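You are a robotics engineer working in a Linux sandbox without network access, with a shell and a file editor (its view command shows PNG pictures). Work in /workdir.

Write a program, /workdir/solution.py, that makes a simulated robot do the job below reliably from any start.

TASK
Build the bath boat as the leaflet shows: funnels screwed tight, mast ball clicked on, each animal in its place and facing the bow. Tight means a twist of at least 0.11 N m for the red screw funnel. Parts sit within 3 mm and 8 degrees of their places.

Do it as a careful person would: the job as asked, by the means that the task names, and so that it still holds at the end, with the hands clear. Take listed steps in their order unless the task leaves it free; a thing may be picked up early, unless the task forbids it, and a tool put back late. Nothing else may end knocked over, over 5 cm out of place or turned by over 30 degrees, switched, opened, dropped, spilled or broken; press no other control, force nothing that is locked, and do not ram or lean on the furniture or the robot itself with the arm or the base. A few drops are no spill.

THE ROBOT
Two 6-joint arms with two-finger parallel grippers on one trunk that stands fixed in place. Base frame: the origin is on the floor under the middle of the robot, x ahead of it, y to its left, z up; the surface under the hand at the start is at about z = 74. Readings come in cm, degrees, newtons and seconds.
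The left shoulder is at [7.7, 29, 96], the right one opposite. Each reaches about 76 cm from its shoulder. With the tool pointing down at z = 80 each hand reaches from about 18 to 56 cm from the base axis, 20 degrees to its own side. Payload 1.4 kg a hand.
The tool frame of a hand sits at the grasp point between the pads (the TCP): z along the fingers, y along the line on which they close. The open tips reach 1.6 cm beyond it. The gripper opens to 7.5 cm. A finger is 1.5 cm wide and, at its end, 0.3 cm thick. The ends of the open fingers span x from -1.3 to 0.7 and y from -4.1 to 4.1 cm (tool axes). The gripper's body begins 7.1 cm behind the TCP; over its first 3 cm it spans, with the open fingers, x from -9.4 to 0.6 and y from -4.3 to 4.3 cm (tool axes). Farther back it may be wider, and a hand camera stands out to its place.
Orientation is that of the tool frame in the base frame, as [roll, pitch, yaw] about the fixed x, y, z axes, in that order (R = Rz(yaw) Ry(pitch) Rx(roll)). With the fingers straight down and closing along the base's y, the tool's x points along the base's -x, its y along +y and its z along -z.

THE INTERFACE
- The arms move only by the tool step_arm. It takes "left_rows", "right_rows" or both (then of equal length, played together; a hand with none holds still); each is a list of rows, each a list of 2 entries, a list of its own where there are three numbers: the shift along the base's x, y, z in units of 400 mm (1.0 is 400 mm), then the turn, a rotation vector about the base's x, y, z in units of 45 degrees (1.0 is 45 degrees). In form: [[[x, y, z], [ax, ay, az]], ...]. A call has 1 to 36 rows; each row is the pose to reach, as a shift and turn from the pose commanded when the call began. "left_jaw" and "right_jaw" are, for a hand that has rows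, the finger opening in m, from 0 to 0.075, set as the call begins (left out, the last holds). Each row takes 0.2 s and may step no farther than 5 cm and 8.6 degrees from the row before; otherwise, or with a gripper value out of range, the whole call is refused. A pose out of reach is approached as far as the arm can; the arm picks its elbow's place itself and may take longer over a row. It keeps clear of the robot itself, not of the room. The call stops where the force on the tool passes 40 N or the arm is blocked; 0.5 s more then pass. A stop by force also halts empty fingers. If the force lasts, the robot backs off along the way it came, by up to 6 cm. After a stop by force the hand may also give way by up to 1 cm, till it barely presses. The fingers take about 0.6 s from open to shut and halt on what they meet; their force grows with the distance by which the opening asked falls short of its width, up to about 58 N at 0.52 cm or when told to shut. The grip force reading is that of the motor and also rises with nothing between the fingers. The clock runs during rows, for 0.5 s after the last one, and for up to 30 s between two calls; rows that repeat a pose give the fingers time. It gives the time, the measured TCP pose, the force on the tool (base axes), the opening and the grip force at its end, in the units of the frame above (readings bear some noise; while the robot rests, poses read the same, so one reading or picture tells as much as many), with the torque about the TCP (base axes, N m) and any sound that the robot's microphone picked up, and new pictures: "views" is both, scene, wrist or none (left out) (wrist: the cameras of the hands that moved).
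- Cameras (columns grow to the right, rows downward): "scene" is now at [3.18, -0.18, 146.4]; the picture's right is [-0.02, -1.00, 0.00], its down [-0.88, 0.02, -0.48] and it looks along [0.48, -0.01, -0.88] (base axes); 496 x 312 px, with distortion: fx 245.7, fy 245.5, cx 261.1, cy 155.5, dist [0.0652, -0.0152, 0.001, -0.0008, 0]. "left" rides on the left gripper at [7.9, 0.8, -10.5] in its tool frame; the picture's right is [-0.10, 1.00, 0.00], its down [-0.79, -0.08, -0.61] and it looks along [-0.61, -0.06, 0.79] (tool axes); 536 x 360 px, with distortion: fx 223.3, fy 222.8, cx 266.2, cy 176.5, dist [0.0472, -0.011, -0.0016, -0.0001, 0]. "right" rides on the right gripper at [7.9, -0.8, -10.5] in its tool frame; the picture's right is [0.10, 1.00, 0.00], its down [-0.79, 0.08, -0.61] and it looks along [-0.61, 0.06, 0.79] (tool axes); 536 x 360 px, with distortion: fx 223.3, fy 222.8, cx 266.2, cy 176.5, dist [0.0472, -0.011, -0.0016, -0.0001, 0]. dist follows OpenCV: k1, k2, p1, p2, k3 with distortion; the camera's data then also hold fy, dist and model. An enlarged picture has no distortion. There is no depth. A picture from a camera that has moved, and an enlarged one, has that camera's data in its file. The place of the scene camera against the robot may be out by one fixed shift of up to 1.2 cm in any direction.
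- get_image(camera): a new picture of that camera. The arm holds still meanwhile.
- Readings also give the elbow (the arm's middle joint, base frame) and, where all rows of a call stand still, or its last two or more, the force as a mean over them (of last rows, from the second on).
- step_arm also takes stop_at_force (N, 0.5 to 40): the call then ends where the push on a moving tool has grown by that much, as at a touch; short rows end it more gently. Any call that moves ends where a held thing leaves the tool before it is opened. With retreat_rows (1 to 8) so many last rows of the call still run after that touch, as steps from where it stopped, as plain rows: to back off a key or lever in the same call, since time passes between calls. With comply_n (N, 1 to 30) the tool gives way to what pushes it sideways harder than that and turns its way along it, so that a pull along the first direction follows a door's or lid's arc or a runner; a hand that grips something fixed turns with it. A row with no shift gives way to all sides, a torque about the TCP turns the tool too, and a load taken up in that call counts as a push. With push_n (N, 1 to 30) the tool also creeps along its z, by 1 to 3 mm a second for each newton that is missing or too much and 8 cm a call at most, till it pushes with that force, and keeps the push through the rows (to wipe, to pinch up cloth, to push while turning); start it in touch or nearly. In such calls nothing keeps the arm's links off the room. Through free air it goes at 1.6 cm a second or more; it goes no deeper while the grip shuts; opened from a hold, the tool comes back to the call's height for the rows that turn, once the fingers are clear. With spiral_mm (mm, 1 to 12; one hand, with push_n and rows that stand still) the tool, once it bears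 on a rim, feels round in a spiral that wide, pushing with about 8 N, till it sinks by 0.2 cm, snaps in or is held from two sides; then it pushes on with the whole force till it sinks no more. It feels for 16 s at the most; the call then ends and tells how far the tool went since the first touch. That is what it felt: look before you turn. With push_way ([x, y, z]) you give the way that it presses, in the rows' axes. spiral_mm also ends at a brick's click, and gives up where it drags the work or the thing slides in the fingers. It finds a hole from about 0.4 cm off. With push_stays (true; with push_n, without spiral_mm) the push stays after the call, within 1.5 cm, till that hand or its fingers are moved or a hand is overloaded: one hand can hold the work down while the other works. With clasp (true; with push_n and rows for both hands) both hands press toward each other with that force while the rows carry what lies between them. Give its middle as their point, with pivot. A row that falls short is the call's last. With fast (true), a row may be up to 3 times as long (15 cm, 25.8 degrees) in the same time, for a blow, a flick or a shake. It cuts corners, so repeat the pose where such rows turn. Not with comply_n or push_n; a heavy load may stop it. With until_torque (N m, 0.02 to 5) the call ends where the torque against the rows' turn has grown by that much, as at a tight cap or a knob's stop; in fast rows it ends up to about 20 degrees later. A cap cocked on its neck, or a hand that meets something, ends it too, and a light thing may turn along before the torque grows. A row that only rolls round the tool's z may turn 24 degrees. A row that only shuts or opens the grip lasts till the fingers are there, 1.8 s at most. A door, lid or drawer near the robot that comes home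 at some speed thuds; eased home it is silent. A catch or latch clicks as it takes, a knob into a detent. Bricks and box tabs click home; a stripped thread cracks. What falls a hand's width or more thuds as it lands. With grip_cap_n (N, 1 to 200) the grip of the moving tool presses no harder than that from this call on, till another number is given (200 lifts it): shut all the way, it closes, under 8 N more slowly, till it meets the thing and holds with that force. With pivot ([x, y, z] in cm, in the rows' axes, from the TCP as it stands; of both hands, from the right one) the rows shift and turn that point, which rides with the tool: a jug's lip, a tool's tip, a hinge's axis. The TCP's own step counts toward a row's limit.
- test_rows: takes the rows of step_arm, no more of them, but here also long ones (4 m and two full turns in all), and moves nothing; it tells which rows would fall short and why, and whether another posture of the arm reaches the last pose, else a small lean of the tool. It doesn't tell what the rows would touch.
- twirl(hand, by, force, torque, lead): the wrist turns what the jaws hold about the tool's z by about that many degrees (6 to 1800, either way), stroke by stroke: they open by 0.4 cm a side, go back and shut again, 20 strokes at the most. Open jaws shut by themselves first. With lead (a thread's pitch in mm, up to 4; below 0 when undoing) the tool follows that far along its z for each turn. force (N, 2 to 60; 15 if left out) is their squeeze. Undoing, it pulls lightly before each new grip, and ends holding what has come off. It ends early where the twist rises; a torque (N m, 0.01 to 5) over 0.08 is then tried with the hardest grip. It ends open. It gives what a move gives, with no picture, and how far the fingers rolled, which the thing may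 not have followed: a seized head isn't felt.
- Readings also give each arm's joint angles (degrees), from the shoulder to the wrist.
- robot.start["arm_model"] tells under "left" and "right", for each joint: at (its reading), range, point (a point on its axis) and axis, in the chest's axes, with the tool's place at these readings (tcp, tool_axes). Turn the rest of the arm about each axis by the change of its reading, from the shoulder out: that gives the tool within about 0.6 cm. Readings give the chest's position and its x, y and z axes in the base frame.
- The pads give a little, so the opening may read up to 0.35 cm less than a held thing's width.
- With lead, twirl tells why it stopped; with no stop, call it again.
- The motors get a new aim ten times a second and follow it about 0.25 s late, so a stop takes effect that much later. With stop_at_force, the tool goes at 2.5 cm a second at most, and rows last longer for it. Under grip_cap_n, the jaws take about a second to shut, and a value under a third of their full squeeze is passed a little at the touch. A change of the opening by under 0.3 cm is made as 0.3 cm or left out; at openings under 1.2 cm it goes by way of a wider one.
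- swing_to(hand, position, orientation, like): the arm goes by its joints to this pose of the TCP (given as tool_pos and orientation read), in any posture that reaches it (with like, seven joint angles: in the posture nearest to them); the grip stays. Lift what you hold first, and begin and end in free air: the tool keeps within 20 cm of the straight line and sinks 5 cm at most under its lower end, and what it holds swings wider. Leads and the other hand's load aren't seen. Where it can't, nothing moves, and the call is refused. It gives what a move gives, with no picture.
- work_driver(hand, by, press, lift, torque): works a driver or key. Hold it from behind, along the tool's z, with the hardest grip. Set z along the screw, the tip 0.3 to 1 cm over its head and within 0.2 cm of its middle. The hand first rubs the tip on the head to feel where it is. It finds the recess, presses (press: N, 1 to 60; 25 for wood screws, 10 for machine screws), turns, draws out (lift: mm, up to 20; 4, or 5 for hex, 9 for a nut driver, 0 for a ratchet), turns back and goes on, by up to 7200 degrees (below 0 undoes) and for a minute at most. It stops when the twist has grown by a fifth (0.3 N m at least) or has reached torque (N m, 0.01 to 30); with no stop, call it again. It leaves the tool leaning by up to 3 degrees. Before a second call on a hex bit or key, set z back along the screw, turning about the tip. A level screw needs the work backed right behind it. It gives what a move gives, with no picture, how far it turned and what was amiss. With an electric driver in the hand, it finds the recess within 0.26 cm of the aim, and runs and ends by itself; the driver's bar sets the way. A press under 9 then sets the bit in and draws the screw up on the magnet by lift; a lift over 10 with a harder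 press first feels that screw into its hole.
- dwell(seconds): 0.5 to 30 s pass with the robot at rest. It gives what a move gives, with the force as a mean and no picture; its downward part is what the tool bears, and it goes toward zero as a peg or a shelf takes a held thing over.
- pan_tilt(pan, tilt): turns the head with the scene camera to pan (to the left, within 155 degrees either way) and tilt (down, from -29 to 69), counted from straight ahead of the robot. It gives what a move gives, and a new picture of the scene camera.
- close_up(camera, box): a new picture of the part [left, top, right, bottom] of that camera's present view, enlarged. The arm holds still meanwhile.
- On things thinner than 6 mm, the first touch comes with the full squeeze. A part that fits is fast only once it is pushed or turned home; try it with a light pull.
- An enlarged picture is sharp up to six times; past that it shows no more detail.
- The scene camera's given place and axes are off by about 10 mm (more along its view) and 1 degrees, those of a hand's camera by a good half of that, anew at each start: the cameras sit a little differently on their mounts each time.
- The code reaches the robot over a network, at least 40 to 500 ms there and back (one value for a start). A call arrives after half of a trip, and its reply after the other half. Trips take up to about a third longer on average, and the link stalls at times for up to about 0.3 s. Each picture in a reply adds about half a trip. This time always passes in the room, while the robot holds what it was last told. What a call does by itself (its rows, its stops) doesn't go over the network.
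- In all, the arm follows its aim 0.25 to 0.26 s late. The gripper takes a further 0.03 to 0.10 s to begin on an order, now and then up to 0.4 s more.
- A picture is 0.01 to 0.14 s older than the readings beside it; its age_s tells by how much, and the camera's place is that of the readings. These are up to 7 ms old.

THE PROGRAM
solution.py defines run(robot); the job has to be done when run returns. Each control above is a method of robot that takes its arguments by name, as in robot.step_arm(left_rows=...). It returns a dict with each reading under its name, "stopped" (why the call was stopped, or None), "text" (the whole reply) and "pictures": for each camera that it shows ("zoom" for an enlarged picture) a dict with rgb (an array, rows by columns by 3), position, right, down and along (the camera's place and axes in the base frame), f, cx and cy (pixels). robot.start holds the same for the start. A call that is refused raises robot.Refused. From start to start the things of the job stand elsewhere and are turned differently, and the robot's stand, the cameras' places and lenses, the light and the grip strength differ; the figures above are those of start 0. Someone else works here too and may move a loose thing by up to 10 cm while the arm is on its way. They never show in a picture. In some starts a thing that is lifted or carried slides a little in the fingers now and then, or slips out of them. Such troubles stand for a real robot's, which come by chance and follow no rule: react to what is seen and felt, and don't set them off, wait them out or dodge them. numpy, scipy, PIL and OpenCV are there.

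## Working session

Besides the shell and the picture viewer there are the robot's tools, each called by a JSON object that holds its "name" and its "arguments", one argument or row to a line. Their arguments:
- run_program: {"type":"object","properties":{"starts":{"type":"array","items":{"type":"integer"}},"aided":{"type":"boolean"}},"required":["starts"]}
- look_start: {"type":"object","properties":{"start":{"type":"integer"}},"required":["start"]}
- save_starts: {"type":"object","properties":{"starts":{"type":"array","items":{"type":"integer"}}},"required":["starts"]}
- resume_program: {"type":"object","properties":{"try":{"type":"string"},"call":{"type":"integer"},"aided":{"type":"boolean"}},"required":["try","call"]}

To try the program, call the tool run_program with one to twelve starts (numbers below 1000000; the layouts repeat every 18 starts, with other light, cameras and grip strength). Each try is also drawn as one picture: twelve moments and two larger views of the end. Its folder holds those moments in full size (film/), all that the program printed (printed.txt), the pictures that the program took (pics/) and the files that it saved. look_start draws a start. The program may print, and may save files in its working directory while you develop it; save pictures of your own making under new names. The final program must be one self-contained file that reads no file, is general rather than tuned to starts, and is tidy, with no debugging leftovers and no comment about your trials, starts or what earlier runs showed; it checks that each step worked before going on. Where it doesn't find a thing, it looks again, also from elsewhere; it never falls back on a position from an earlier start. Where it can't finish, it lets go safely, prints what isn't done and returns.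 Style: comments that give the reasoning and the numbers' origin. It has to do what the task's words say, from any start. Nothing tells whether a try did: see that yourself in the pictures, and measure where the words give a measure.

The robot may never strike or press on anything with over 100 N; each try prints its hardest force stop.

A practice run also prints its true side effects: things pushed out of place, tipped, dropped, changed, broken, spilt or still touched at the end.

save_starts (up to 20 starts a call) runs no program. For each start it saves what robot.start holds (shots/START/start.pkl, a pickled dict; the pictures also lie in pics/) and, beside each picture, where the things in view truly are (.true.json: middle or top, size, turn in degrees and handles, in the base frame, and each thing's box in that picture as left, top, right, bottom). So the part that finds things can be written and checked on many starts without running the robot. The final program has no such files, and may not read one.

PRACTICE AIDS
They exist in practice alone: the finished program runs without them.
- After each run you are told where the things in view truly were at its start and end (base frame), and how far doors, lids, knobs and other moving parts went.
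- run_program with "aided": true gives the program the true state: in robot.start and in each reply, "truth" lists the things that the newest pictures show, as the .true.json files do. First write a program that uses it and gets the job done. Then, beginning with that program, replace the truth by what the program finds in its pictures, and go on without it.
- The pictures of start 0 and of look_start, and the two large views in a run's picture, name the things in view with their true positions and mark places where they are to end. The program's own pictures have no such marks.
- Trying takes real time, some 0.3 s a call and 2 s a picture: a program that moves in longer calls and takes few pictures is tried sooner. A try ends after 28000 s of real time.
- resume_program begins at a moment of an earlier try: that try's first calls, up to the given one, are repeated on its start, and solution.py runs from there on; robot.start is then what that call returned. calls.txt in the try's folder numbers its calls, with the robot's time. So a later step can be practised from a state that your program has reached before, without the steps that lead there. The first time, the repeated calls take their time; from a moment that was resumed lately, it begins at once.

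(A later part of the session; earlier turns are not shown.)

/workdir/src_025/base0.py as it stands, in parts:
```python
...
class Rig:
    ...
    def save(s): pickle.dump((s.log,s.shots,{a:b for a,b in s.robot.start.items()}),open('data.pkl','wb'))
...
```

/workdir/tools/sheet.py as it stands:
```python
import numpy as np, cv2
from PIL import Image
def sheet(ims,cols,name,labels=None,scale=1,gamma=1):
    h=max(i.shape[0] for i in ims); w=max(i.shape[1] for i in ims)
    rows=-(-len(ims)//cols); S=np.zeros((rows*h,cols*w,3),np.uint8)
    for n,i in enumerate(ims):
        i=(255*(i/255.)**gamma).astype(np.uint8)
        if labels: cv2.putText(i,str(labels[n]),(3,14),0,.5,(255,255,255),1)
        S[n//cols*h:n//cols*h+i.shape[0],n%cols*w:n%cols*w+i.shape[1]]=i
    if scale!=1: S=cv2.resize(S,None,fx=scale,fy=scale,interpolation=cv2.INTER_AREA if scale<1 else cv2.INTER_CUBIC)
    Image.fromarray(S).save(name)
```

{"name": "run_program", "arguments": {
  "starts": [272,282,283,284,285,286,287,288,289,290,291,292]
}}

```text
start 272: the program ran to its end; ended at 2889 s after 1471 calls; force stops 0; side effects: none; picture: runs/047_start272/film.png
truly, at the start (base frame, cm): blue boat hull middle [51.8, -6.9, 80.1], turned -94.0 degrees; steel ballast bar middle [27.6, 24.1, 74.8], turned -97.0 degrees; red paddle wheel middle [54.2, 29.1, 76.1], turned -40.0 degrees; cream boat deck middle [35.4, -5.9, 75.4], turned -82.0 degrees; white boat cabin middle [33.8, 32.5, 76.0], turned -16.0 degrees; green cabin roof middle [37.1, 21.5, 74.5], turned 35.0 degrees; brown boat mast middle [39.4, -37.2, 80.3], turned -83.0 degrees; striped lifebuoy middle [38.8, -43.4, 74.6], turned 113.0 degrees; striped lifebuoy middle [66.0, -27.5, 74.6], turned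 -107.0 degrees; yellow pennant middle [37.1, -31.1, 75.5], turned -140.0 degrees; giraffe body middle [45.5, -45.0, 77.4], turned -128.0 degrees; giraffe head middle [48.1, -57.9, 75.8], turned 165.0 degrees; lion body middle [48.4, -28.3, 76.3], turned 144.0 degrees; lion head middle [68.5, -35.1, 75.8], turned 3.0 degrees; fox body middle [51.2, -34.5, 76.3], turned 91.0 degrees; fox head middle [28.6, -41.1, 75.7], turned 52.0 degrees
truly, at the end (base frame, cm): blue boat hull middle [35.3, -0.5, 80.1], turned -99.0 degrees; red paddle wheel middle [37.5, 13.9, 77.3], turned -99.0 degrees; cream boat deck middle [34.9, -2.7, 79.9], turned -99.0 degrees; white boat cabin middle [36.1, 4.6, 81.9], turned -99.0 degrees; green cabin roof middle [36.1, 4.6, 84.4], turned -99.0 degrees; brown boat mast middle [34.2, -7.5, 85.2], turned -33.0 degrees; striped lifebuoy middle [34.2, -7.4, 81.1], turned 145.0 degrees; striped lifebuoy middle [34.3, -7.5, 82.3], turned -72.0 degrees; yellow pennant middle [34.3, -6.1, 88.9], turned -98.0 degrees; giraffe body middle [33.4, -12.3, 82.3], turned 171.0 degrees; giraffe head middle [33.3, -12.7, 86.7], turned -99.0 degrees; lion body middle [32.2, -2.3, 81.2], turned -99.0 degrees; lion head middle [32.2, -2.5, 84.5], turned -98.0 degrees; fox body middle [37.6, -3.3, 81.2], turned -9.0 degrees; fox head middle [37.5, -3.8, 84.4], turned -99.0 degrees; red screw funnel middle [35.6, 2.0, 86.7], turned 66.0 degrees
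Looking and trying again, since the ballast doesn't find its place.
Looking and trying again, since something has been moved.
Looking and trying again, since the left arm has no clear way.
The boat is built.

start 282: the program ran to its end; ended at 2534 s after 1430 calls; force stops 0; side effects: none; picture: runs/047_start282/film.png
truly, at the start (base frame, cm): blue boat hull middle [66.4, -3.4, 80.1], turned 16.0 degrees; steel ballast bar middle [51.3, 12.4, 74.8], turned -159.0 degrees; red paddle wheel middle [42.7, 24.7, 76.1], turned -79.0 degrees; cream boat deck middle [38.5, -1.6, 75.4], turned -92.0 degrees; white boat cabin middle [61.6, 20.0, 76.0], turned -9.0 degrees; green cabin roof middle [42.6, 38.8, 74.5], turned 8.0 degrees; brown boat mast middle [44.5, -33.3, 80.3], turned -71.0 degrees; striped lifebuoy middle [48.7, -21.7, 74.6], turned 142.0 degrees; striped lifebuoy middle [53.2, -34.4, 74.6], turned 96.0 degrees; yellow pennant middle [51.0, -41.4, 75.5], turned 52.0 degrees; giraffe body middle [37.8, -33.8, 77.4], turned -84.0 degrees; giraffe head middle [67.9, -36.2, 75.8], turned -56.0 degrees; lion body middle [39.4, -26.2, 76.3], turned -48.0 degrees; lion head middle [60.3, -39.9, 75.8], turned -57.0 degrees; fox body middle [51.5, -48.0, 76.3], turned -21.0 degrees; fox head middle [60.9, -19.7, 75.7], turned 70.0 degrees
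truly, at the end (base frame, cm): blue boat hull middle [36.3, -0.1, 80.1], turned -96.0 degrees; red paddle wheel middle [37.7, 14.3, 77.3], turned -96.0 degrees; cream boat deck middle [36.1, -2.3, 79.9], turned -96.0 degrees; white boat cabin middle [36.9, 5.0, 81.9], turned -96.0 degrees; green cabin roof middle [36.9, 5.0, 84.4], turned -96.0 degrees; brown boat mast middle [35.5, -7.1, 85.2], turned -29.0 degrees; striped lifebuoy middle [35.5, -7.1, 82.3], turned -47.0 degrees; yellow pennant middle [35.6, -5.7, 88.9], turned -96.0 degrees; giraffe body middle [35.0, -12.0, 82.3], turned -96.0 degrees; giraffe head middle [35.0, -12.4, 86.7], turned -96.0 degrees; lion body middle [33.3, -2.1, 81.2], turned 84.0 degrees; lion head middle [33.3, -2.3, 84.5], turned -97.0 degrees; fox body middle [38.9, -2.8, 81.2], turned 83.0 degrees; fox head middle [38.8, -3.3, 84.4], turned -96.0 degrees; red screw funnel middle [37.2, 7.8, 86.7], turned -4.0 degrees; red screw funnel middle [36.6, 2.4, 86.7], turned 35.0 degrees
The boat is built.

start 283: the program ran to its end; ended at 2421 s after 1315 calls; force stops 0; side effects: none; picture: runs/047_start283/film.png
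truly, at the start (base frame, cm): blue boat hull middle [52.2, 3.7, 80.1], turned -87.0 degrees; steel ballast bar middle [37.3, 26.8, 74.8], turned -27.0 degrees; red paddle wheel middle [35.7, 35.7, 76.1], turned 179.0 degrees; cream boat deck middle [34.0, 4.5, 75.4], turned -100.0 degrees; white boat cabin middle [55.2, 31.2, 76.0], turned -94.0 degrees; green cabin roof middle [40.4, 53.4, 74.5], turned -163.0 degrees; brown boat mast middle [38.8, -34.1, 80.3], turned -91.0 degrees; striped lifebuoy middle [51.3, -20.5, 74.6], turned 78.0 degrees; striped lifebuoy middle [30.7, -23.1, 74.6], turned 178.0 degrees; yellow pennant middle [28.6, -38.9, 75.5], turned 5.0 degrees; giraffe body middle [30.0, -33.4, 77.4], turned 82.0 degrees; giraffe head middle [41.4, -17.7, 75.8], turned 11.0 degrees; lion body middle [71.3, -3.5, 76.3], turned -99.0 degrees; lion head middle [62.6, -28.4, 75.8], turned -5.0 degrees; fox body middle [40.6, -39.3, 76.3], turned 41.0 degrees; fox head middle [41.7, -27.9, 75.7], turned -128.0 degrees
truly, at the end (base frame, cm): blue boat hull middle [35.0, 0.0, 80.1], turned -89.0 degrees; red paddle wheel middle [34.9, 14.5, 77.3], turned 91.0 degrees; cream boat deck middle [35.0, -2.2, 79.9], turned -89.0 degrees; white boat cabin middle [34.9, 5.3, 81.9], turned 91.0 degrees; green cabin roof middle [34.9, 5.2, 84.4], turned 91.0 degrees; brown boat mast middle [35.1, -7.1, 85.2], turned -47.0 degrees; striped lifebuoy middle [35.1, -7.2, 82.3], turned 155.0 degrees; yellow pennant middle [35.1, -5.7, 88.9], turned -89.0 degrees; giraffe body middle [35.2, -11.9, 82.3], turned 1.0 degrees; giraffe head middle [35.3, -12.3, 86.7], turned -89.0 degrees; lion body middle [32.2, -2.4, 81.2], turned -89.0 degrees; lion head middle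 [32.3, -2.6, 84.5], turned -89.0 degrees; fox body middle [37.8, -2.2, 81.2], turned 1.0 degrees; fox head middle [37.8, -2.8, 84.4], turned -88.0 degrees; red screw funnel middle [34.9, 2.6, 86.7], turned 77.0 degrees; red screw funnel middle [34.8, 8.0, 86.7], turned 141.0 degrees
Looking and trying again, since the boat has been moved.
The boat is built.

start 284: the program ran to its end; ended at 2506 s after 1470 calls; force stops 0; side effects: none; picture: runs/047_start284/film.png
truly, at the start (base frame, cm): blue boat hull middle [58.7, 4.9, 80.1], turned -94.0 degrees; steel ballast bar middle [48.9, 37.7, 74.8], turned -88.0 degrees; red paddle wheel middle [40.1, 35.6, 76.1], turned 144.0 degrees; cream boat deck middle [42.8, 6.1, 75.4], turned -88.0 degrees; white boat cabin middle [68.8, 29.4, 76.0], turned -144.0 degrees; green cabin roof middle [40.2, 51.0, 74.5], turned 28.0 degrees; brown boat mast middle [38.8, -20.3, 80.3], turned -110.0 degrees; striped lifebuoy middle [31.8, -19.2, 74.6], turned 2.0 degrees; striped lifebuoy middle [54.1, -17.6, 74.6], turned 82.0 degrees; yellow pennant middle [36.4, -28.7, 75.5], turned 57.0 degrees; giraffe body middle [56.0, -42.3, 77.4], turned 51.0 degrees; giraffe head middle [56.8, -26.0, 75.8], turned 102.0 degrees; lion body middle [45.2, -18.4, 76.3], turned -163.0 degrees; lion head middle [34.1, -12.4, 75.8], turned 17.0 degrees; fox body middle [51.7, -34.6, 76.3], turned -98.0 degrees; fox head middle [61.7, -33.2, 75.7], turned -124.0 degrees
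truly, at the end (base frame, cm): blue boat hull middle [38.1, 3.4, 80.1], turned -87.0 degrees; red paddle wheel middle [37.2, 17.9, 77.3], turned 93.0 degrees; cream boat deck middle [38.3, 1.3, 79.9], turned -87.0 degrees; white boat cabin middle [37.8, 8.7, 81.9], turned 93.0 degrees; green cabin roof middle [37.9, 8.6, 84.4], turned -87.0 degrees; brown boat mast middle [38.6, -3.5, 85.2], turned -92.0 degrees; striped lifebuoy middle [38.8, -3.5, 82.3], turned 114.0 degrees; yellow pennant middle [38.5, -2.1, 88.9], turned -86.0 degrees; giraffe body middle [39.0, -8.4, 82.3], turned 94.0 degrees; giraffe head middle [39.0, -8.9, 86.7], turned -86.0 degrees; lion body middle [35.5, 0.9, 81.2], turned 4.0 degrees; lion head middle [35.5, 0.8, 84.5], turned -86.0 degrees; fox body middle [41.2, 1.4, 81.2], turned -177.0 degrees; fox head middle [41.2, 0.9, 84.4], turned -86.0 degrees; red screw funnel middle [38.0, 6.0, 86.7], turned 41.0 degrees; red screw funnel middle [37.7, 11.4, 86.7], turned 167.0 degrees
Looking and trying again, since the left arm stopped short (stopped in row 6 (left hand): the held thing left the tool; the commanded pose is now the measured one).
Looking and trying again, since the deck isn't where it was.
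The boat is built.

start 285: the program ran to its end; ended at 2406 s after 1427 calls; force stops 0; side effects: none; picture: runs/047_start285/film.png
truly, at the start (base frame, cm): blue boat hull middle [53.8, 7.4, 80.1], turned -89.0 degrees; steel ballast bar middle [49.3, 47.1, 74.8], turned 123.0 degrees; red paddle wheel middle [36.1, 26.4, 76.1], turned 164.0 degrees; cream boat deck middle [38.6, 5.0, 75.4], turned -85.0 degrees; white boat cabin middle [64.5, 31.4, 76.0], turned 25.0 degrees; green cabin roof middle [49.3, 29.4, 74.5], turned -167.0 degrees; brown boat mast middle [40.0, -33.1, 80.3], turned -120.0 degrees; striped lifebuoy middle [69.7, 2.2, 74.6], turned 120.0 degrees; striped lifebuoy middle [43.6, -18.9, 74.6], turned 41.0 degrees; yellow pennant middle [67.3, -26.3, 75.5], turned 134.0 degrees; giraffe body middle [46.6, -25.3, 77.4], turned 90.0 degrees; giraffe head middle [57.1, -30.4, 75.8], turned -52.0 degrees; lion body middle [33.0, -29.7, 76.3], turned 13.0 degrees; lion head middle [33.5, -13.8, 75.8], turned -142.0 degrees; fox body middle [64.8, -15.2, 76.3], turned -10.0 degrees; fox head middle [65.0, 16.2, 75.7], turned 61.0 degrees
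truly, at the end (base frame, cm): blue boat hull middle [35.4, 6.1, 80.1], turned -98.0 degrees; red paddle wheel middle [37.3, 20.5, 77.3], turned 82.0 degrees; cream boat deck middle [35.1, 3.9, 79.9], turned -98.0 degrees; white boat cabin middle [36.2, 11.2, 81.9], turned -98.0 degrees; green cabin roof middle [36.2, 11.3, 84.4], turned 82.0 degrees; brown boat mast middle [34.5, -0.8, 85.2], turned -83.0 degrees; striped lifebuoy middle [34.6, -0.9, 82.3], turned -128.0 degrees; striped lifebuoy middle [34.4, -0.8, 81.1], turned -25.0 degrees; yellow pennant middle [34.7, 0.5, 88.9], turned -99.0 degrees; giraffe body middle [33.8, -5.7, 82.3], turned -7.0 degrees; giraffe head middle [33.8, -6.1, 86.7], turned -97.0 degrees; lion body middle [32.4, 4.2, 81.2], turned 172.0 degrees; lion head middle [32.4, 4.1, 84.5], turned -98.0 degrees; fox body middle [37.9, 3.5, 81.2], turned 172.0 degrees; fox head middle [37.8, 3.0, 84.4], turned -98.0 degrees; red screw funnel middle [36.5, 14.0, 86.7], turned 174.0 degrees
Looking and trying again, since the buoy isn't where it was put.
The boat is built.

start 286: the program ran to its end; ended at 2556 s after 1369 calls; force stops 0; side effects: none; picture: runs/047_start286/film.png
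truly, at the start (base frame, cm): blue boat hull middle [54.1, -5.2, 80.1], turned -90.0 degrees; steel ballast bar middle [35.4, 19.3, 74.8], turned 38.0 degrees; red paddle wheel middle [40.8, 35.2, 76.1], turned -158.0 degrees; cream boat deck middle [38.4, -3.0, 75.4], turned 97.0 degrees; white boat cabin middle [57.1, 25.5, 76.0], turned -111.0 degrees; green cabin roof middle [47.5, 20.6, 74.5], turned 82.0 degrees; brown boat mast middle [48.1, -40.6, 80.3], turned -117.0 degrees; striped lifebuoy middle [49.2, -26.9, 74.6], turned 74.0 degrees; striped lifebuoy middle [57.2, -48.7, 74.6], turned 29.0 degrees; yellow pennant middle [42.0, -26.1, 75.5], turned 120.0 degrees; giraffe body middle [42.3, -31.8, 77.4], turned 173.0 degrees; giraffe head middle [35.2, -43.3, 75.8], turned -109.0 degrees; lion body middle [66.7, -28.6, 76.3], turned 37.0 degrees; lion head middle [67.5, -21.4, 75.8], turned 36.0 degrees; fox body middle [48.7, -49.7, 76.3], turned 148.0 degrees; fox head middle [58.4, -26.3, 75.7], turned 118.0 degrees
truly, at the end (base frame, cm): blue boat hull middle [34.8, -0.8, 80.1], turned -93.0 degrees; red paddle wheel middle [35.5, 13.7, 77.3], turned 87.0 degrees; cream boat deck middle [34.8, -3.0, 79.9], turned -93.0 degrees; white boat cabin middle [35.1, 4.4, 81.9], turned -93.0 degrees; green cabin roof middle [35.1, 4.4, 84.4], turned 87.0 degrees; brown boat mast middle [34.5, -7.7, 85.2], turned -79.0 degrees; striped lifebuoy middle [34.4, -7.6, 81.1], turned 57.0 degrees; striped lifebuoy middle [34.4, -7.8, 82.3], turned 140.0 degrees; yellow pennant middle [34.6, -6.4, 88.9], turned -93.0 degrees; giraffe body middle [34.3, -12.7, 82.3], turned 88.0 degrees; giraffe head middle [34.3, -13.1, 86.7], turned -91.0 degrees;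 lion body middle [32.0, -3.0, 81.2], turned 89.0 degrees; lion head middle [31.9, -3.1, 84.5], turned -91.0 degrees; fox body middle [37.6, -3.3, 81.2], turned -92.0 degrees; fox head middle [37.5, -3.7, 84.4], turned -93.0 degrees; red screw funnel middle [35.2, 7.1, 86.7], turned -102.0 degrees
Looking and trying again, since the deck isn't where it was.
Looking and trying again, since the boat isn't where it was.
The boat is built.

start 287: the program ran to its end; ended at 2392 s after 1420 calls; force stops 0; side effects: none; picture: runs/047_start287/film.png
truly, at the start (base frame, cm): blue boat hull middle [55.3, -5.2, 80.1], turned -98.0 degrees; steel ballast bar middle [37.0, 23.7, 74.8], turned 107.0 degrees; red paddle wheel middle [47.4, 40.6, 76.1], turned 56.0 degrees; cream boat deck middle [36.3, -4.8, 75.4], turned -85.0 degrees; white boat cabin middle [54.5, 19.7, 76.0], turned 35.0 degrees; green cabin roof middle [43.9, 20.5, 74.5], turned -90.0 degrees; brown boat mast middle [45.4, -45.2, 80.3], turned -79.0 degrees; striped lifebuoy middle [30.5, -38.2, 74.6], turned 164.0 degrees; striped lifebuoy middle [54.7, -55.6, 74.6], turned 97.0 degrees; yellow pennant middle [38.1, -24.4, 75.5], turned 159.0 degrees; giraffe body middle [51.1, -41.5, 77.4], turned -37.0 degrees; giraffe head middle [56.5, -29.1, 75.8], turned -123.0 degrees; lion body middle [45.1, -52.0, 76.3], turned 139.0 degrees; lion head middle [38.1, -41.4, 75.8], turned 23.0 degrees; fox body middle [73.1, -35.0, 76.3], turned 179.0 degrees; fox head middle [76.2, -23.2, 75.7], turned -119.0 degrees
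truly, at the end (base frame, cm): blue boat hull middle [33.9, -0.5, 80.1], turned -94.0 degrees; red paddle wheel middle [34.9, 14.0, 77.3], turned -94.0 degrees; cream boat deck middle [33.8, -2.7, 79.9], turned -95.0 degrees; white boat cabin middle [34.4, 4.7, 81.9], turned -95.0 degrees; green cabin roof middle [34.3, 4.7, 84.4], turned -94.0 degrees; brown boat mast middle [33.4, -7.5, 85.2], turned -24.0 degrees; striped lifebuoy middle [33.5, -7.5, 81.1], turned 127.0 degrees; striped lifebuoy middle [33.4, -7.4, 82.3], turned -28.0 degrees; yellow pennant middle [33.6, -6.1, 88.9], turned -98.0 degrees; giraffe body middle [33.0, -12.3, 82.3], turned -95.0 degrees; giraffe head middle [33.0, -12.7, 86.7], turned -95.0 degrees; lion body middle [31.0, -2.5, 81.2], turned -4.0 degrees; lion head middle [30.9, -2.6, 84.5], turned -95.0 degrees; fox body middle [36.5, -3.0, 81.2], turned 87.0 degrees; fox head middle [36.5, -3.4, 84.4], turned -93.0 degrees; red screw funnel middle [34.5, 7.4, 86.7], turned 66.0 degrees
The boat is built.

start 288: the program ran to its end; ended at 2358 s after 1399 calls; force stops 0; side effects: none; picture: runs/047_start288/film.png
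truly, at the start (base frame, cm): blue boat hull middle [51.8, -2.7, 80.1], turned -97.0 degrees; steel ballast bar middle [49.9, 30.5, 74.8], turned -75.0 degrees; red paddle wheel middle [24.3, 23.5, 76.1], turned 135.0 degrees; cream boat deck middle [28.9, -2.5, 75.4], turned 102.0 degrees; white boat cabin middle [48.1, 40.9, 76.0], turned 56.0 degrees; green cabin roof middle [36.1, 32.1, 74.5], turned -123.0 degrees; brown boat mast middle [43.3, -48.2, 80.3], turned -65.0 degrees; striped lifebuoy middle [33.2, -48.1, 74.6], turned 124.0 degrees; striped lifebuoy middle [39.0, -42.7, 74.6], turned 176.0 degrees; yellow pennant middle [49.4, -34.1, 75.5], turned -26.0 degrees; giraffe body middle [49.1, -25.3, 77.4], turned -117.0 degrees; giraffe head middle [23.9, -24.6, 75.8], turned -31.0 degrees; lion body middle [33.7, -29.8, 76.3], turned -132.0 degrees; lion head middle [22.2, -31.6, 75.8], turned -106.0 degrees; fox body middle [45.3, -41.5, 76.3], turned -164.0 degrees; fox head middle [66.9, -38.8, 75.7], turned 4.0 degrees
truly, at the end (base frame, cm): blue boat hull middle [33.6, -0.2, 80.1], turned -96.0 degrees; red paddle wheel middle [35.0, 14.3, 77.3], turned -95.0 degrees; cream boat deck middle [33.4, -2.4, 79.9], turned -96.0 degrees; white boat cabin middle [34.2, 5.0, 81.9], turned -96.0 degrees; green cabin roof middle [34.2, 4.9, 84.4], turned 84.0 degrees; brown boat mast middle [33.0, -7.2, 85.2], turned -14.0 degrees; striped lifebuoy middle [32.9, -7.2, 81.1], turned 121.0 degrees; striped lifebuoy middle [32.8, -7.1, 82.3], turned -157.0 degrees; yellow pennant middle [33.1, -5.9, 88.9], turned -95.0 degrees; giraffe body middle [32.5, -12.1, 82.3], turned 175.0 degrees; giraffe head middle [32.6, -12.5, 86.7], turned -95.0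 degrees; lion body middle [30.7, -2.2, 81.2], turned -95.0 degrees; lion head middle [30.7, -2.4, 84.5], turned -95.0 degrees; fox body middle [36.2, -2.8, 81.2], turned -95.0 degrees; fox head middle [36.2, -3.4, 84.4], turned -95.0 degrees; red screw funnel middle [34.4, 7.7, 86.7], turned 31.0 degrees
The boat is built.

start 289: the program ran to its end; ended at 2891 s after 1395 calls; force stops 0; side effects: none; picture: runs/047_start289/film.png
truly, at the start (base frame, cm): blue boat hull middle [64.5, -5.6, 80.1], turned 11.0 degrees; steel ballast bar middle [60.0, 19.1, 74.8], turned 126.0 degrees; red paddle wheel middle [49.1, 41.6, 76.1], turned 153.0 degrees; cream boat deck middle [35.4, -7.0, 75.4], turned -91.0 degrees; white boat cabin middle [37.1, 18.9, 76.0], turned -28.0 degrees; green cabin roof middle [50.2, 23.2, 74.5], turned -130.0 degrees; brown boat mast middle [32.4, -33.8, 80.3], turned -82.0 degrees; striped lifebuoy middle [36.1, -44.2, 74.6], turned 106.0 degrees; yellow pennant middle [51.4, -24.5, 75.5], turned 179.0 degrees; giraffe body middle [54.4, -32.5, 77.4], turned -3.0 degrees; giraffe head middle [47.2, -49.6, 75.8], turned -119.0 degrees; lion body middle [71.9, -22.8, 76.3], turned -42.0 degrees; lion head middle [44.1, -39.5, 75.8], turned -35.0 degrees; fox body middle [44.5, -25.1, 76.3], turned -58.0 degrees; fox head middle [51.6, 11.4, 75.7], turned 6.0 degrees; red screw funnel middle [45.5, 7.9, 75.8], turned -110.0 degrees
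truly, at the end (base frame, cm): blue boat hull middle [34.1, -4.4, 80.1], turned -89.0 degrees; red paddle wheel middle [33.7, 10.2, 77.3], turned 91.0 degrees; cream boat deck middle [34.2, -6.7, 79.9], turned -89.0 degrees; white boat cabin middle [34.1, 0.8, 81.9], turned -89.0 degrees; green cabin roof middle [34.0, 0.8, 84.4], turned 91.0 degrees; brown boat mast middle [34.2, -11.4, 85.2], turned -53.0 degrees; striped lifebuoy middle [34.1, -11.3, 81.1], turned 77.0 degrees; striped lifebuoy middle [34.3, -11.4, 82.3], turned 163.0 degrees; yellow pennant middle [34.1, -10.1, 88.9], turned -87.0 degrees; giraffe body middle [34.4, -16.4, 82.3], turned 91.0 degrees; giraffe head middle [34.4, -16.8, 86.7], turned -89.0 degrees; lion body middle [31.4, -6.8, 81.2], turned -178.0 degrees; lion head middle [31.4, -6.9, 84.5], turned -87.0 degrees; fox body middle [37.0, -6.8, 81.2], turned -89.0 degrees; fox head middle [37.0, -7.2, 84.4], turned -89.0 degrees; red screw funnel middle [34.1, -1.9, 86.7], turned -47.0 degrees
Looking and trying again, since something has been moved.
Looking and trying again, since something has been moved.
Looking and trying again, since the funnel isn't where it was.
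Looking and trying again, since the pennant doesn't point aft.
The boat is built.

start 290: the program ran to its end; ended at 2188 s after 1330 calls; force stops 0; side effects: none; picture: runs/047_start290/film.png
truly, at the start (base frame, cm): blue boat hull middle [51.8, -6.9, 80.1], turned -94.0 degrees; steel ballast bar middle [27.6, 24.1, 74.8], turned -97.0 degrees; red paddle wheel middle [54.2, 29.1, 76.1], turned -40.0 degrees; cream boat deck middle [35.4, -5.9, 75.4], turned -82.0 degrees; white boat cabin middle [33.8, 32.5, 76.0], turned -16.0 degrees; green cabin roof middle [37.1, 21.5, 74.5], turned 35.0 degrees; brown boat mast middle [39.4, -37.2, 80.3], turned -83.0 degrees; striped lifebuoy middle [38.8, -43.4, 74.6], turned 113.0 degrees; striped lifebuoy middle [66.0, -27.5, 74.6], turned -107.0 degrees; yellow pennant middle [37.1, -31.1, 75.5], turned -140.0 degrees; giraffe body middle [45.5, -45.0, 77.4], turned -128.0 degrees; giraffe head middle [48.1, -57.9, 75.8], turned 165.0 degrees; lion body middle [48.4, -28.3, 76.3], turned 144.0 degrees; lion head middle [68.5, -35.1, 75.8], turned 3.0 degrees; fox body middle [51.2, -34.5, 76.3], turned 91.0 degrees; fox head middle [28.6, -41.1, 75.7], turned 52.0 degrees
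truly, at the end (base frame, cm): blue boat hull middle [35.6, -0.1, 80.1], turned -99.0 degrees; red paddle wheel middle [37.5, 14.4, 77.3], turned -98.0 degrees; cream boat deck middle [35.1, -2.3, 79.9], turned -99.0 degrees; white boat cabin middle [36.4, 5.1, 81.9], turned -99.0 degrees; green cabin roof middle [36.4, 5.2, 84.4], turned -99.0 degrees; brown boat mast middle [34.4, -7.1, 85.2], turned -33.0 degrees; striped lifebuoy middle [34.4, -7.2, 81.1], turned -30.0 degrees; striped lifebuoy middle [34.5, -7.0, 82.3], turned -71.0 degrees; yellow pennant middle [34.6, -5.8, 88.9], turned -99.0 degrees; giraffe body middle [33.6, -11.9, 82.3], turned 171.0 degrees; giraffe head middle [33.5, -12.3, 86.7], turned -98.0 degrees; lion body middle [32.4, -2.0, 81.2], turned -99.0 degrees; lion head middle [32.4, -2.1, 84.5], turned -99.0 degrees; fox body middle [37.9, -2.9, 81.2], turned -9.0 degrees; fox head middle [37.9, -3.4, 84.4], turned -99.0 degrees; red screw funnel middle [36.0, 2.5, 86.7], turned 65.0 degrees
Looking and trying again, since something has been moved.
Looking and trying again, since the cabin isn't where it was.
The boat is built.

start 291: the program ran to its end; ended at 2505 s after 1400 calls; force stops 0; side effects: none; picture: runs/047_start291/film.png
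truly, at the start (base frame, cm): blue boat hull middle [60.9, -5.7, 80.1], turned -82.0 degrees; steel ballast bar middle [65.2, 35.8, 74.8], turned 32.0 degrees; red paddle wheel middle [64.0, 25.9, 76.1], turned -119.0 degrees; cream boat deck middle [43.2, -6.0, 75.4], turned -83.0 degrees; white boat cabin middle [54.8, 41.0, 76.0], turned -131.0 degrees; green cabin roof middle [52.1, 20.6, 74.5], turned 102.0 degrees; brown boat mast middle [51.6, -41.7, 80.3], turned -116.0 degrees; striped lifebuoy middle [47.1, -24.8, 74.6], turned -173.0 degrees; striped lifebuoy middle [71.0, -46.4, 74.6], turned -52.0 degrees; yellow pennant middle [39.1, -43.1, 75.5], turned 54.0 degrees; giraffe body middle [54.0, -36.4, 77.4], turned -10.0 degrees; giraffe head middle [73.5, -33.0, 75.8], turned 20.0 degrees; lion body middle [63.3, -31.3, 76.3], turned -92.0 degrees; lion head middle [55.0, -30.3, 75.8], turned -4.0 degrees; fox body middle [40.6, -29.8, 76.3], turned -96.0 degrees; fox head middle [49.3, -30.0, 75.7], turned 175.0 degrees
truly, at the end (base frame, cm): blue boat hull middle [40.5, -1.4, 80.1], turned -98.0 degrees; red paddle wheel middle [42.3, 13.0, 77.3], turned 82.0 degrees; cream boat deck middle [40.1, -3.6, 79.9], turned -98.0 degrees; white boat cabin middle [41.2, 3.8, 81.9], turned 82.0 degrees; green cabin roof middle [41.2, 3.7, 84.4], turned 81.0 degrees; brown boat mast middle [39.4, -8.4, 85.2], turned -20.0 degrees; striped lifebuoy middle [39.3, -8.4, 82.3], turned -48.0 degrees; yellow pennant middle [39.6, -7.0, 88.9], turned -101.0 degrees; giraffe body middle [38.8, -13.3, 82.3], turned -8.0 degrees; giraffe head middle [38.8, -13.6, 86.7], turned -98.0 degrees; lion body middle [37.3, -3.4, 81.2], turned 172.0 degrees; lion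 head middle [37.3, -3.5, 84.5], turned -98.0 degrees; fox body middle [42.8, -4.1, 81.2], turned -98.0 degrees; fox head middle [42.7, -4.6, 84.4], turned -98.0 degrees; red screw funnel middle [41.6, 6.5, 86.7], turned 174.0 degrees; red screw funnel middle [40.8, 1.1, 86.7], turned 159.0 degrees
The boat is built.

start 292: the program ran to its end; ended at 2437 s after 1393 calls; force stops 0; side effects: none; picture: runs/047_start292/film.png
truly, at the start (base frame, cm): blue boat hull middle [64.1, 3.7, 80.1], turned -180.0 degrees; steel ballast bar middle [68.1, 32.7, 74.8], turned 60.0 degrees; red paddle wheel middle [33.9, 26.0, 76.1], turned -10.0 degrees; cream boat deck middle [38.8, 5.0, 75.4], turned -90.0 degrees; white boat cabin middle [60.1, 24.2, 76.0], turned -25.0 degrees; green cabin roof middle [49.4, 39.8, 74.5], turned -65.0 degrees; brown boat mast middle [37.2, -20.9, 80.3], turned -104.0 degrees; striped lifebuoy middle [35.7, -35.4, 74.6], turned -80.0 degrees; striped lifebuoy middle [52.6, -31.2, 74.6], turned -163.0 degrees; yellow pennant middle [61.3, -40.1, 75.5], turned 52.0 degrees; giraffe body middle [49.8, -10.4, 77.4], turned -150.0 degrees; giraffe head middle [44.0, -22.4, 75.8], turned -167.0 degrees; lion body middle [50.2, -43.5, 76.3], turned -132.0 degrees; lion head middle [45.4, -15.8, 75.8], turned -169.0 degrees; fox body middle [62.4, -9.2, 76.3], turned -78.0 degrees; fox head middle [61.4, -16.6, 75.7], turned -100.0 degrees
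truly, at the end (base frame, cm): blue boat hull middle [35.9, -0.5, 80.1], turned -106.0 degrees; red paddle wheel middle [39.8, 13.5, 77.3], turned -106.0 degrees; cream boat deck middle [35.3, -2.8, 79.9], turned -106.0 degrees; white boat cabin middle [37.3, 4.5, 81.9], turned -106.0 degrees; green cabin roof middle [37.3, 4.5, 84.4], turned -107.0 degrees; brown boat mast middle [34.1, -7.4, 85.2], turned -75.0 degrees; striped lifebuoy middle [34.2, -7.4, 82.3], turned 116.0 degrees; yellow pennant middle [34.5, -6.1, 88.9], turned -105.0 degrees; giraffe body middle [32.7, -12.1, 82.3], turned 164.0 degrees; giraffe head middle [32.6, -12.4, 86.7], turned -105.0 degrees; lion body middle [32.7, -2.1, 81.2], turned -16.0 degrees; lion head middle [32.7, -2.2, 84.5], turned -105.0 degrees; fox body middle [38.1, -3.6, 81.2], turned -106.0 degrees; fox head middle [38.0, -4.1, 84.4], turned -106.0 degrees; red screw funnel middle [38.1, 7.1, 86.7], turned 87.0 degrees; red screw funnel middle [36.6, 1.9, 86.7], turned 116.0 degrees
Looking and trying again, since the ballast isn't where it was.
The boat is built.
```

```bash
cd /workdir && md5sum solution.py runs/047_start282/solution.py && python tools/ends.py 047 && ls runs/047_start282/film && cat runs/047_start284/printed.txt | cut -c1-200 && python - <<'EOF'
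import glob
from PIL import Image, ImageDraw
ds=sorted(glob.glob('/workdir/runs/047_start*'))
sheet=Image.new('RGB',(4*480,3*300))
for k,d in enumerate(ds):
    im=Image.open(sorted(glob.glob(d+'/film/*.png'))[-1]).convert('RGB'); 
    if k==0: print(sorted(glob.glob(d+'/film/*.png'))[-3:],im.size)
    f=Image.open(d+'/film.png').convert('RGB'); w,h=f.size
    c=f.crop((0,600,w//2,h)).resize((480,300)); ImageDraw.Draw(c).text((4,4),d[-3:],fill=(255,0,0)); sheet.paste(c,(k%4*480,k//4*300))
sheet.save('/workdir/pics/c.png')
EOF
```

```text
2db42bc499d2ffae375f14ba2f077bd1  solution.py
2db42bc499d2ffae375f14ba2f077bd1  runs/047_start282/solution.py
00_0s.png
01_46s.png
02_125s.png
03_205s.png
04_326s.png
05_642s.png
06_799s.png
07_1096s.png
08_1358s.png
09_1672s.png
10_2290s.png
11_2534s.png
Looking and trying again, since the left arm stopped short (stopped in row 6 (left hand): the held thing left the tool; the commanded pose is now the measured one).
Looking and trying again, since the deck isn't where it was.
The boat is built.
['/workdir/runs/047_start272/film/09_2277s.png', '/workdir/runs/047_start272/film/10_2525s.png', '/workdir/runs/047_start272/film/11_2889s.png'] (640, 400)
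```

View /workdir/pics/a.png

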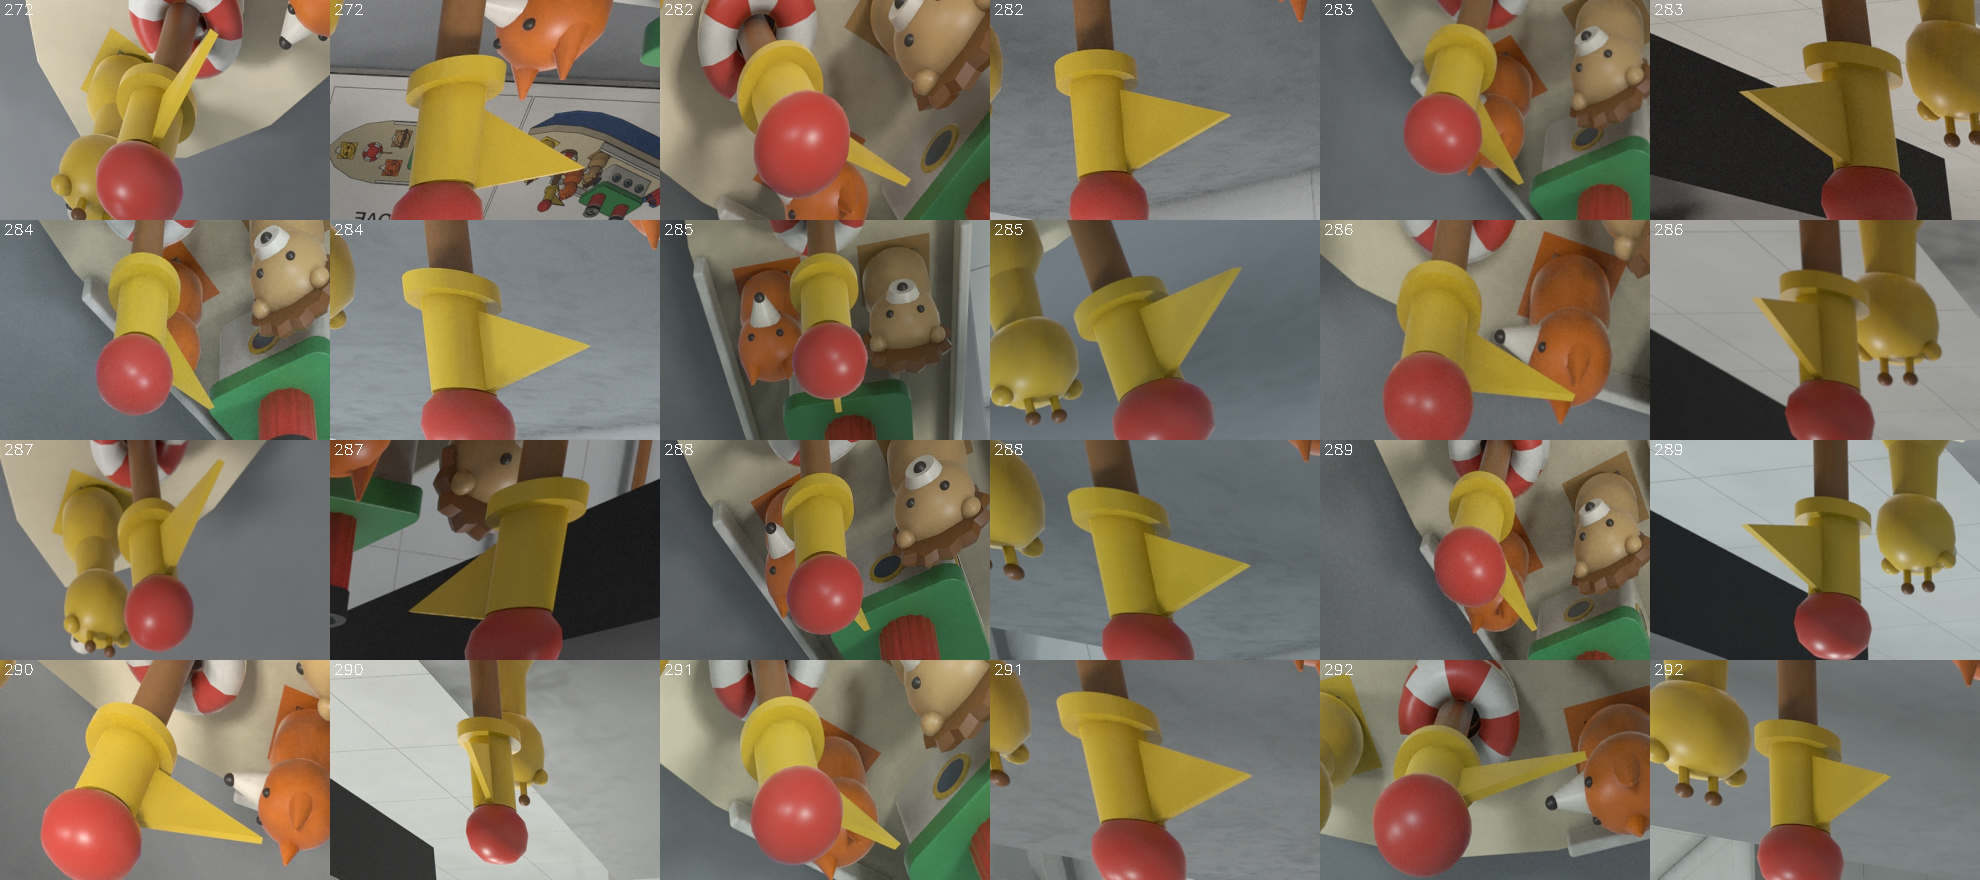

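View /workdir/pics/b.png

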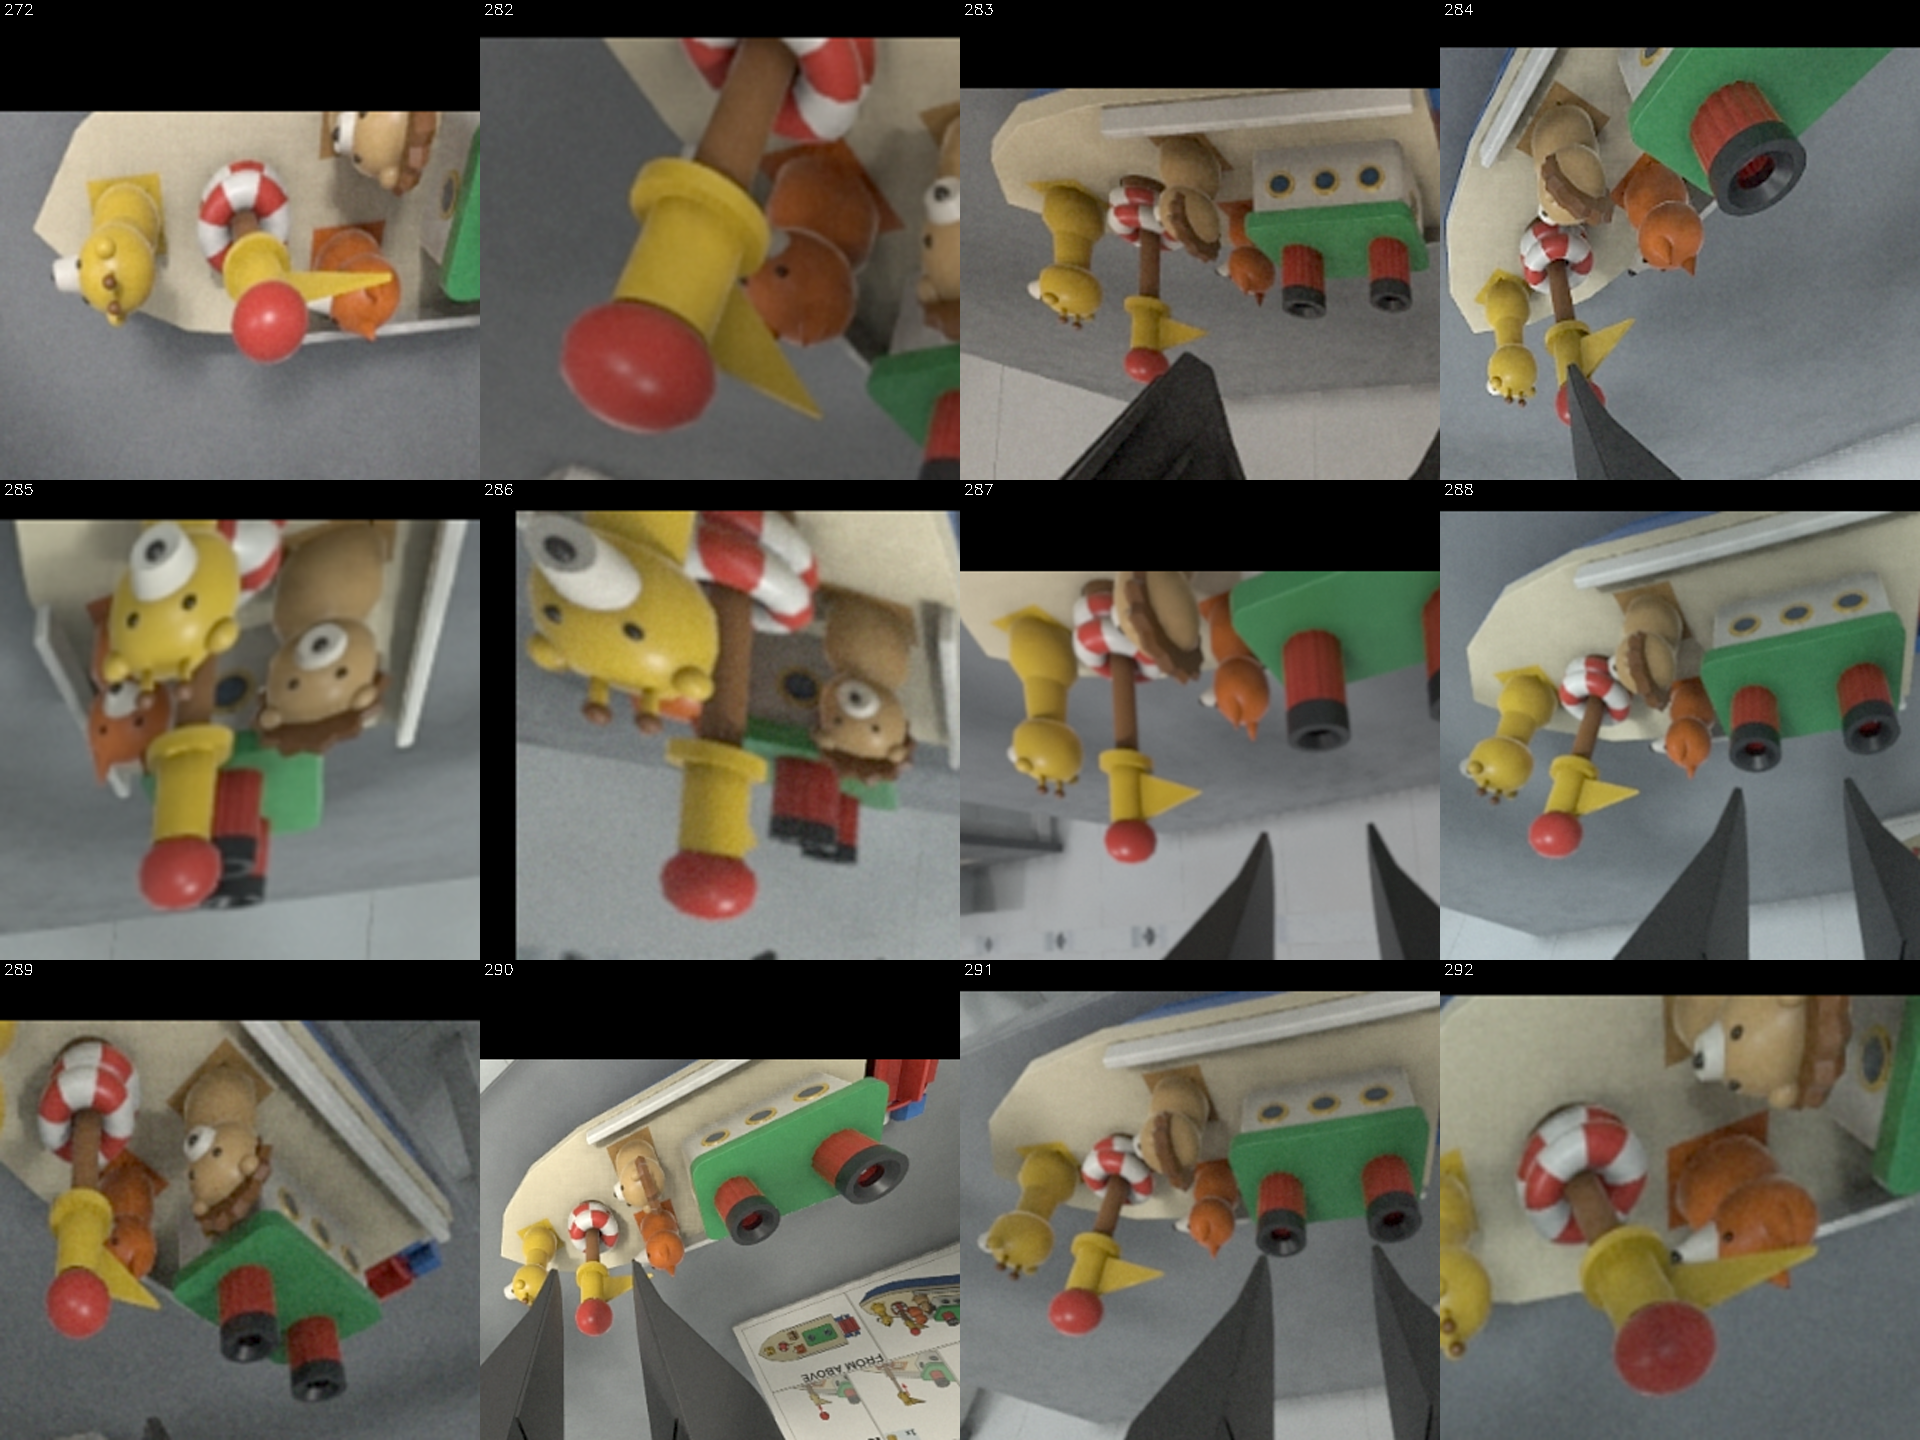

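View /workdir/pics/c.png

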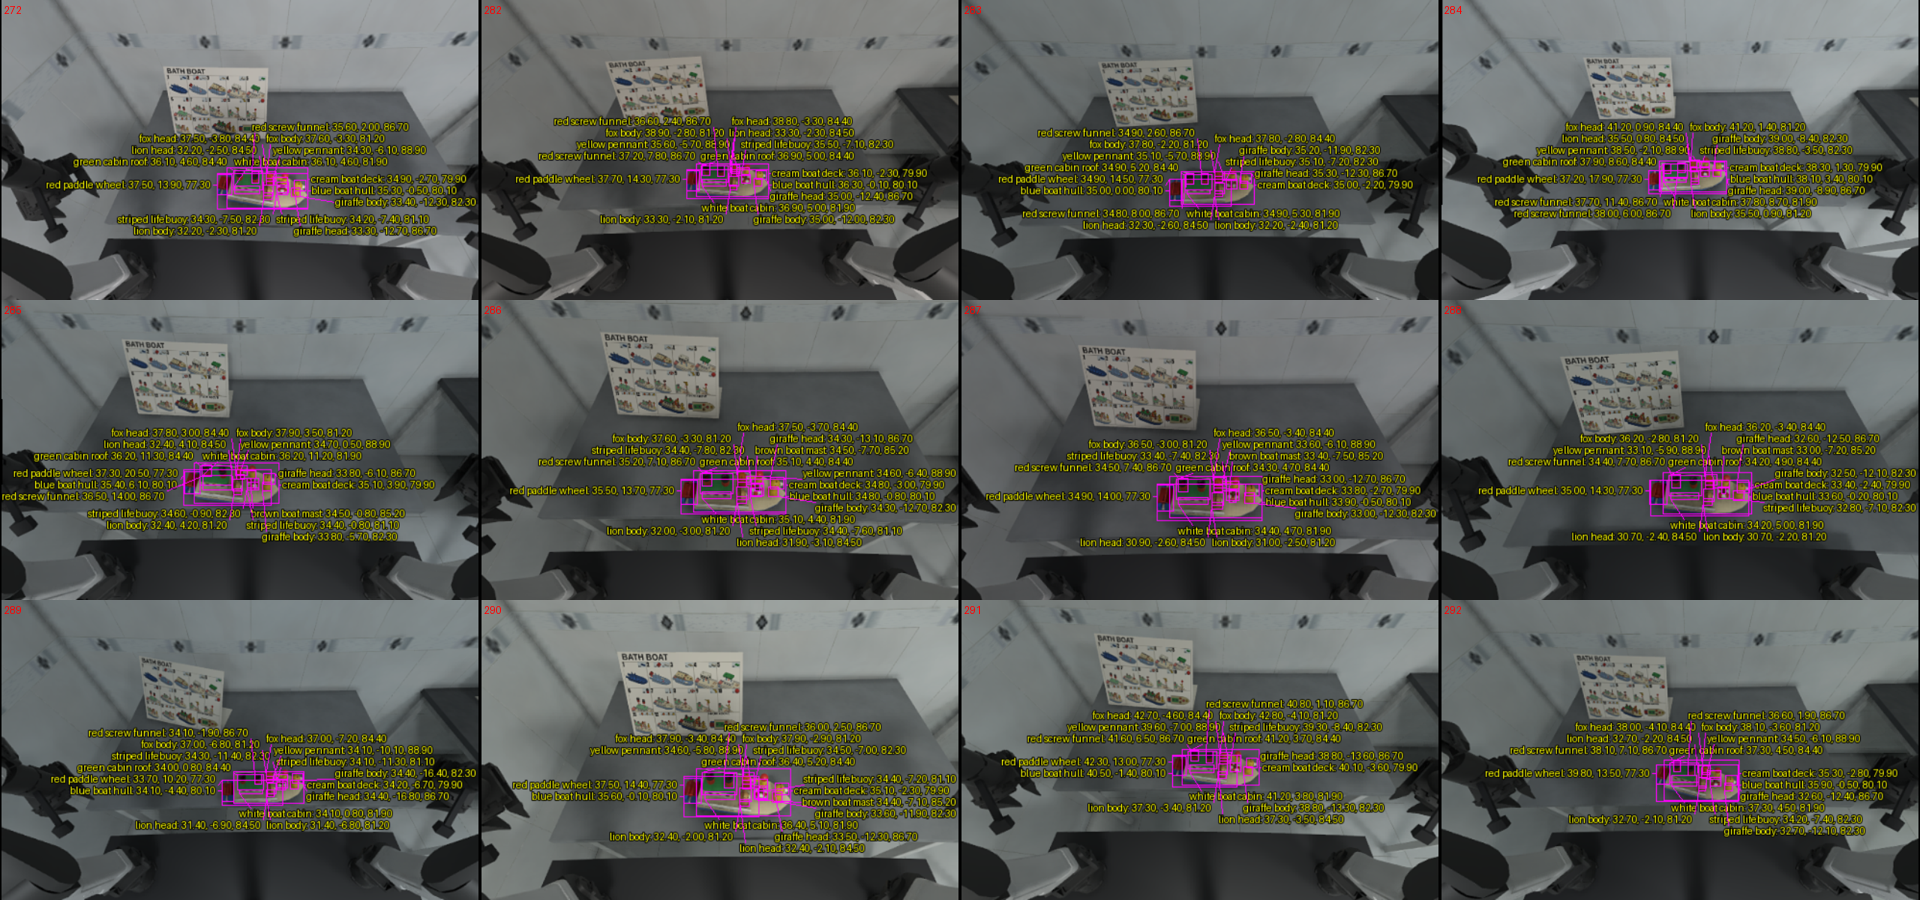

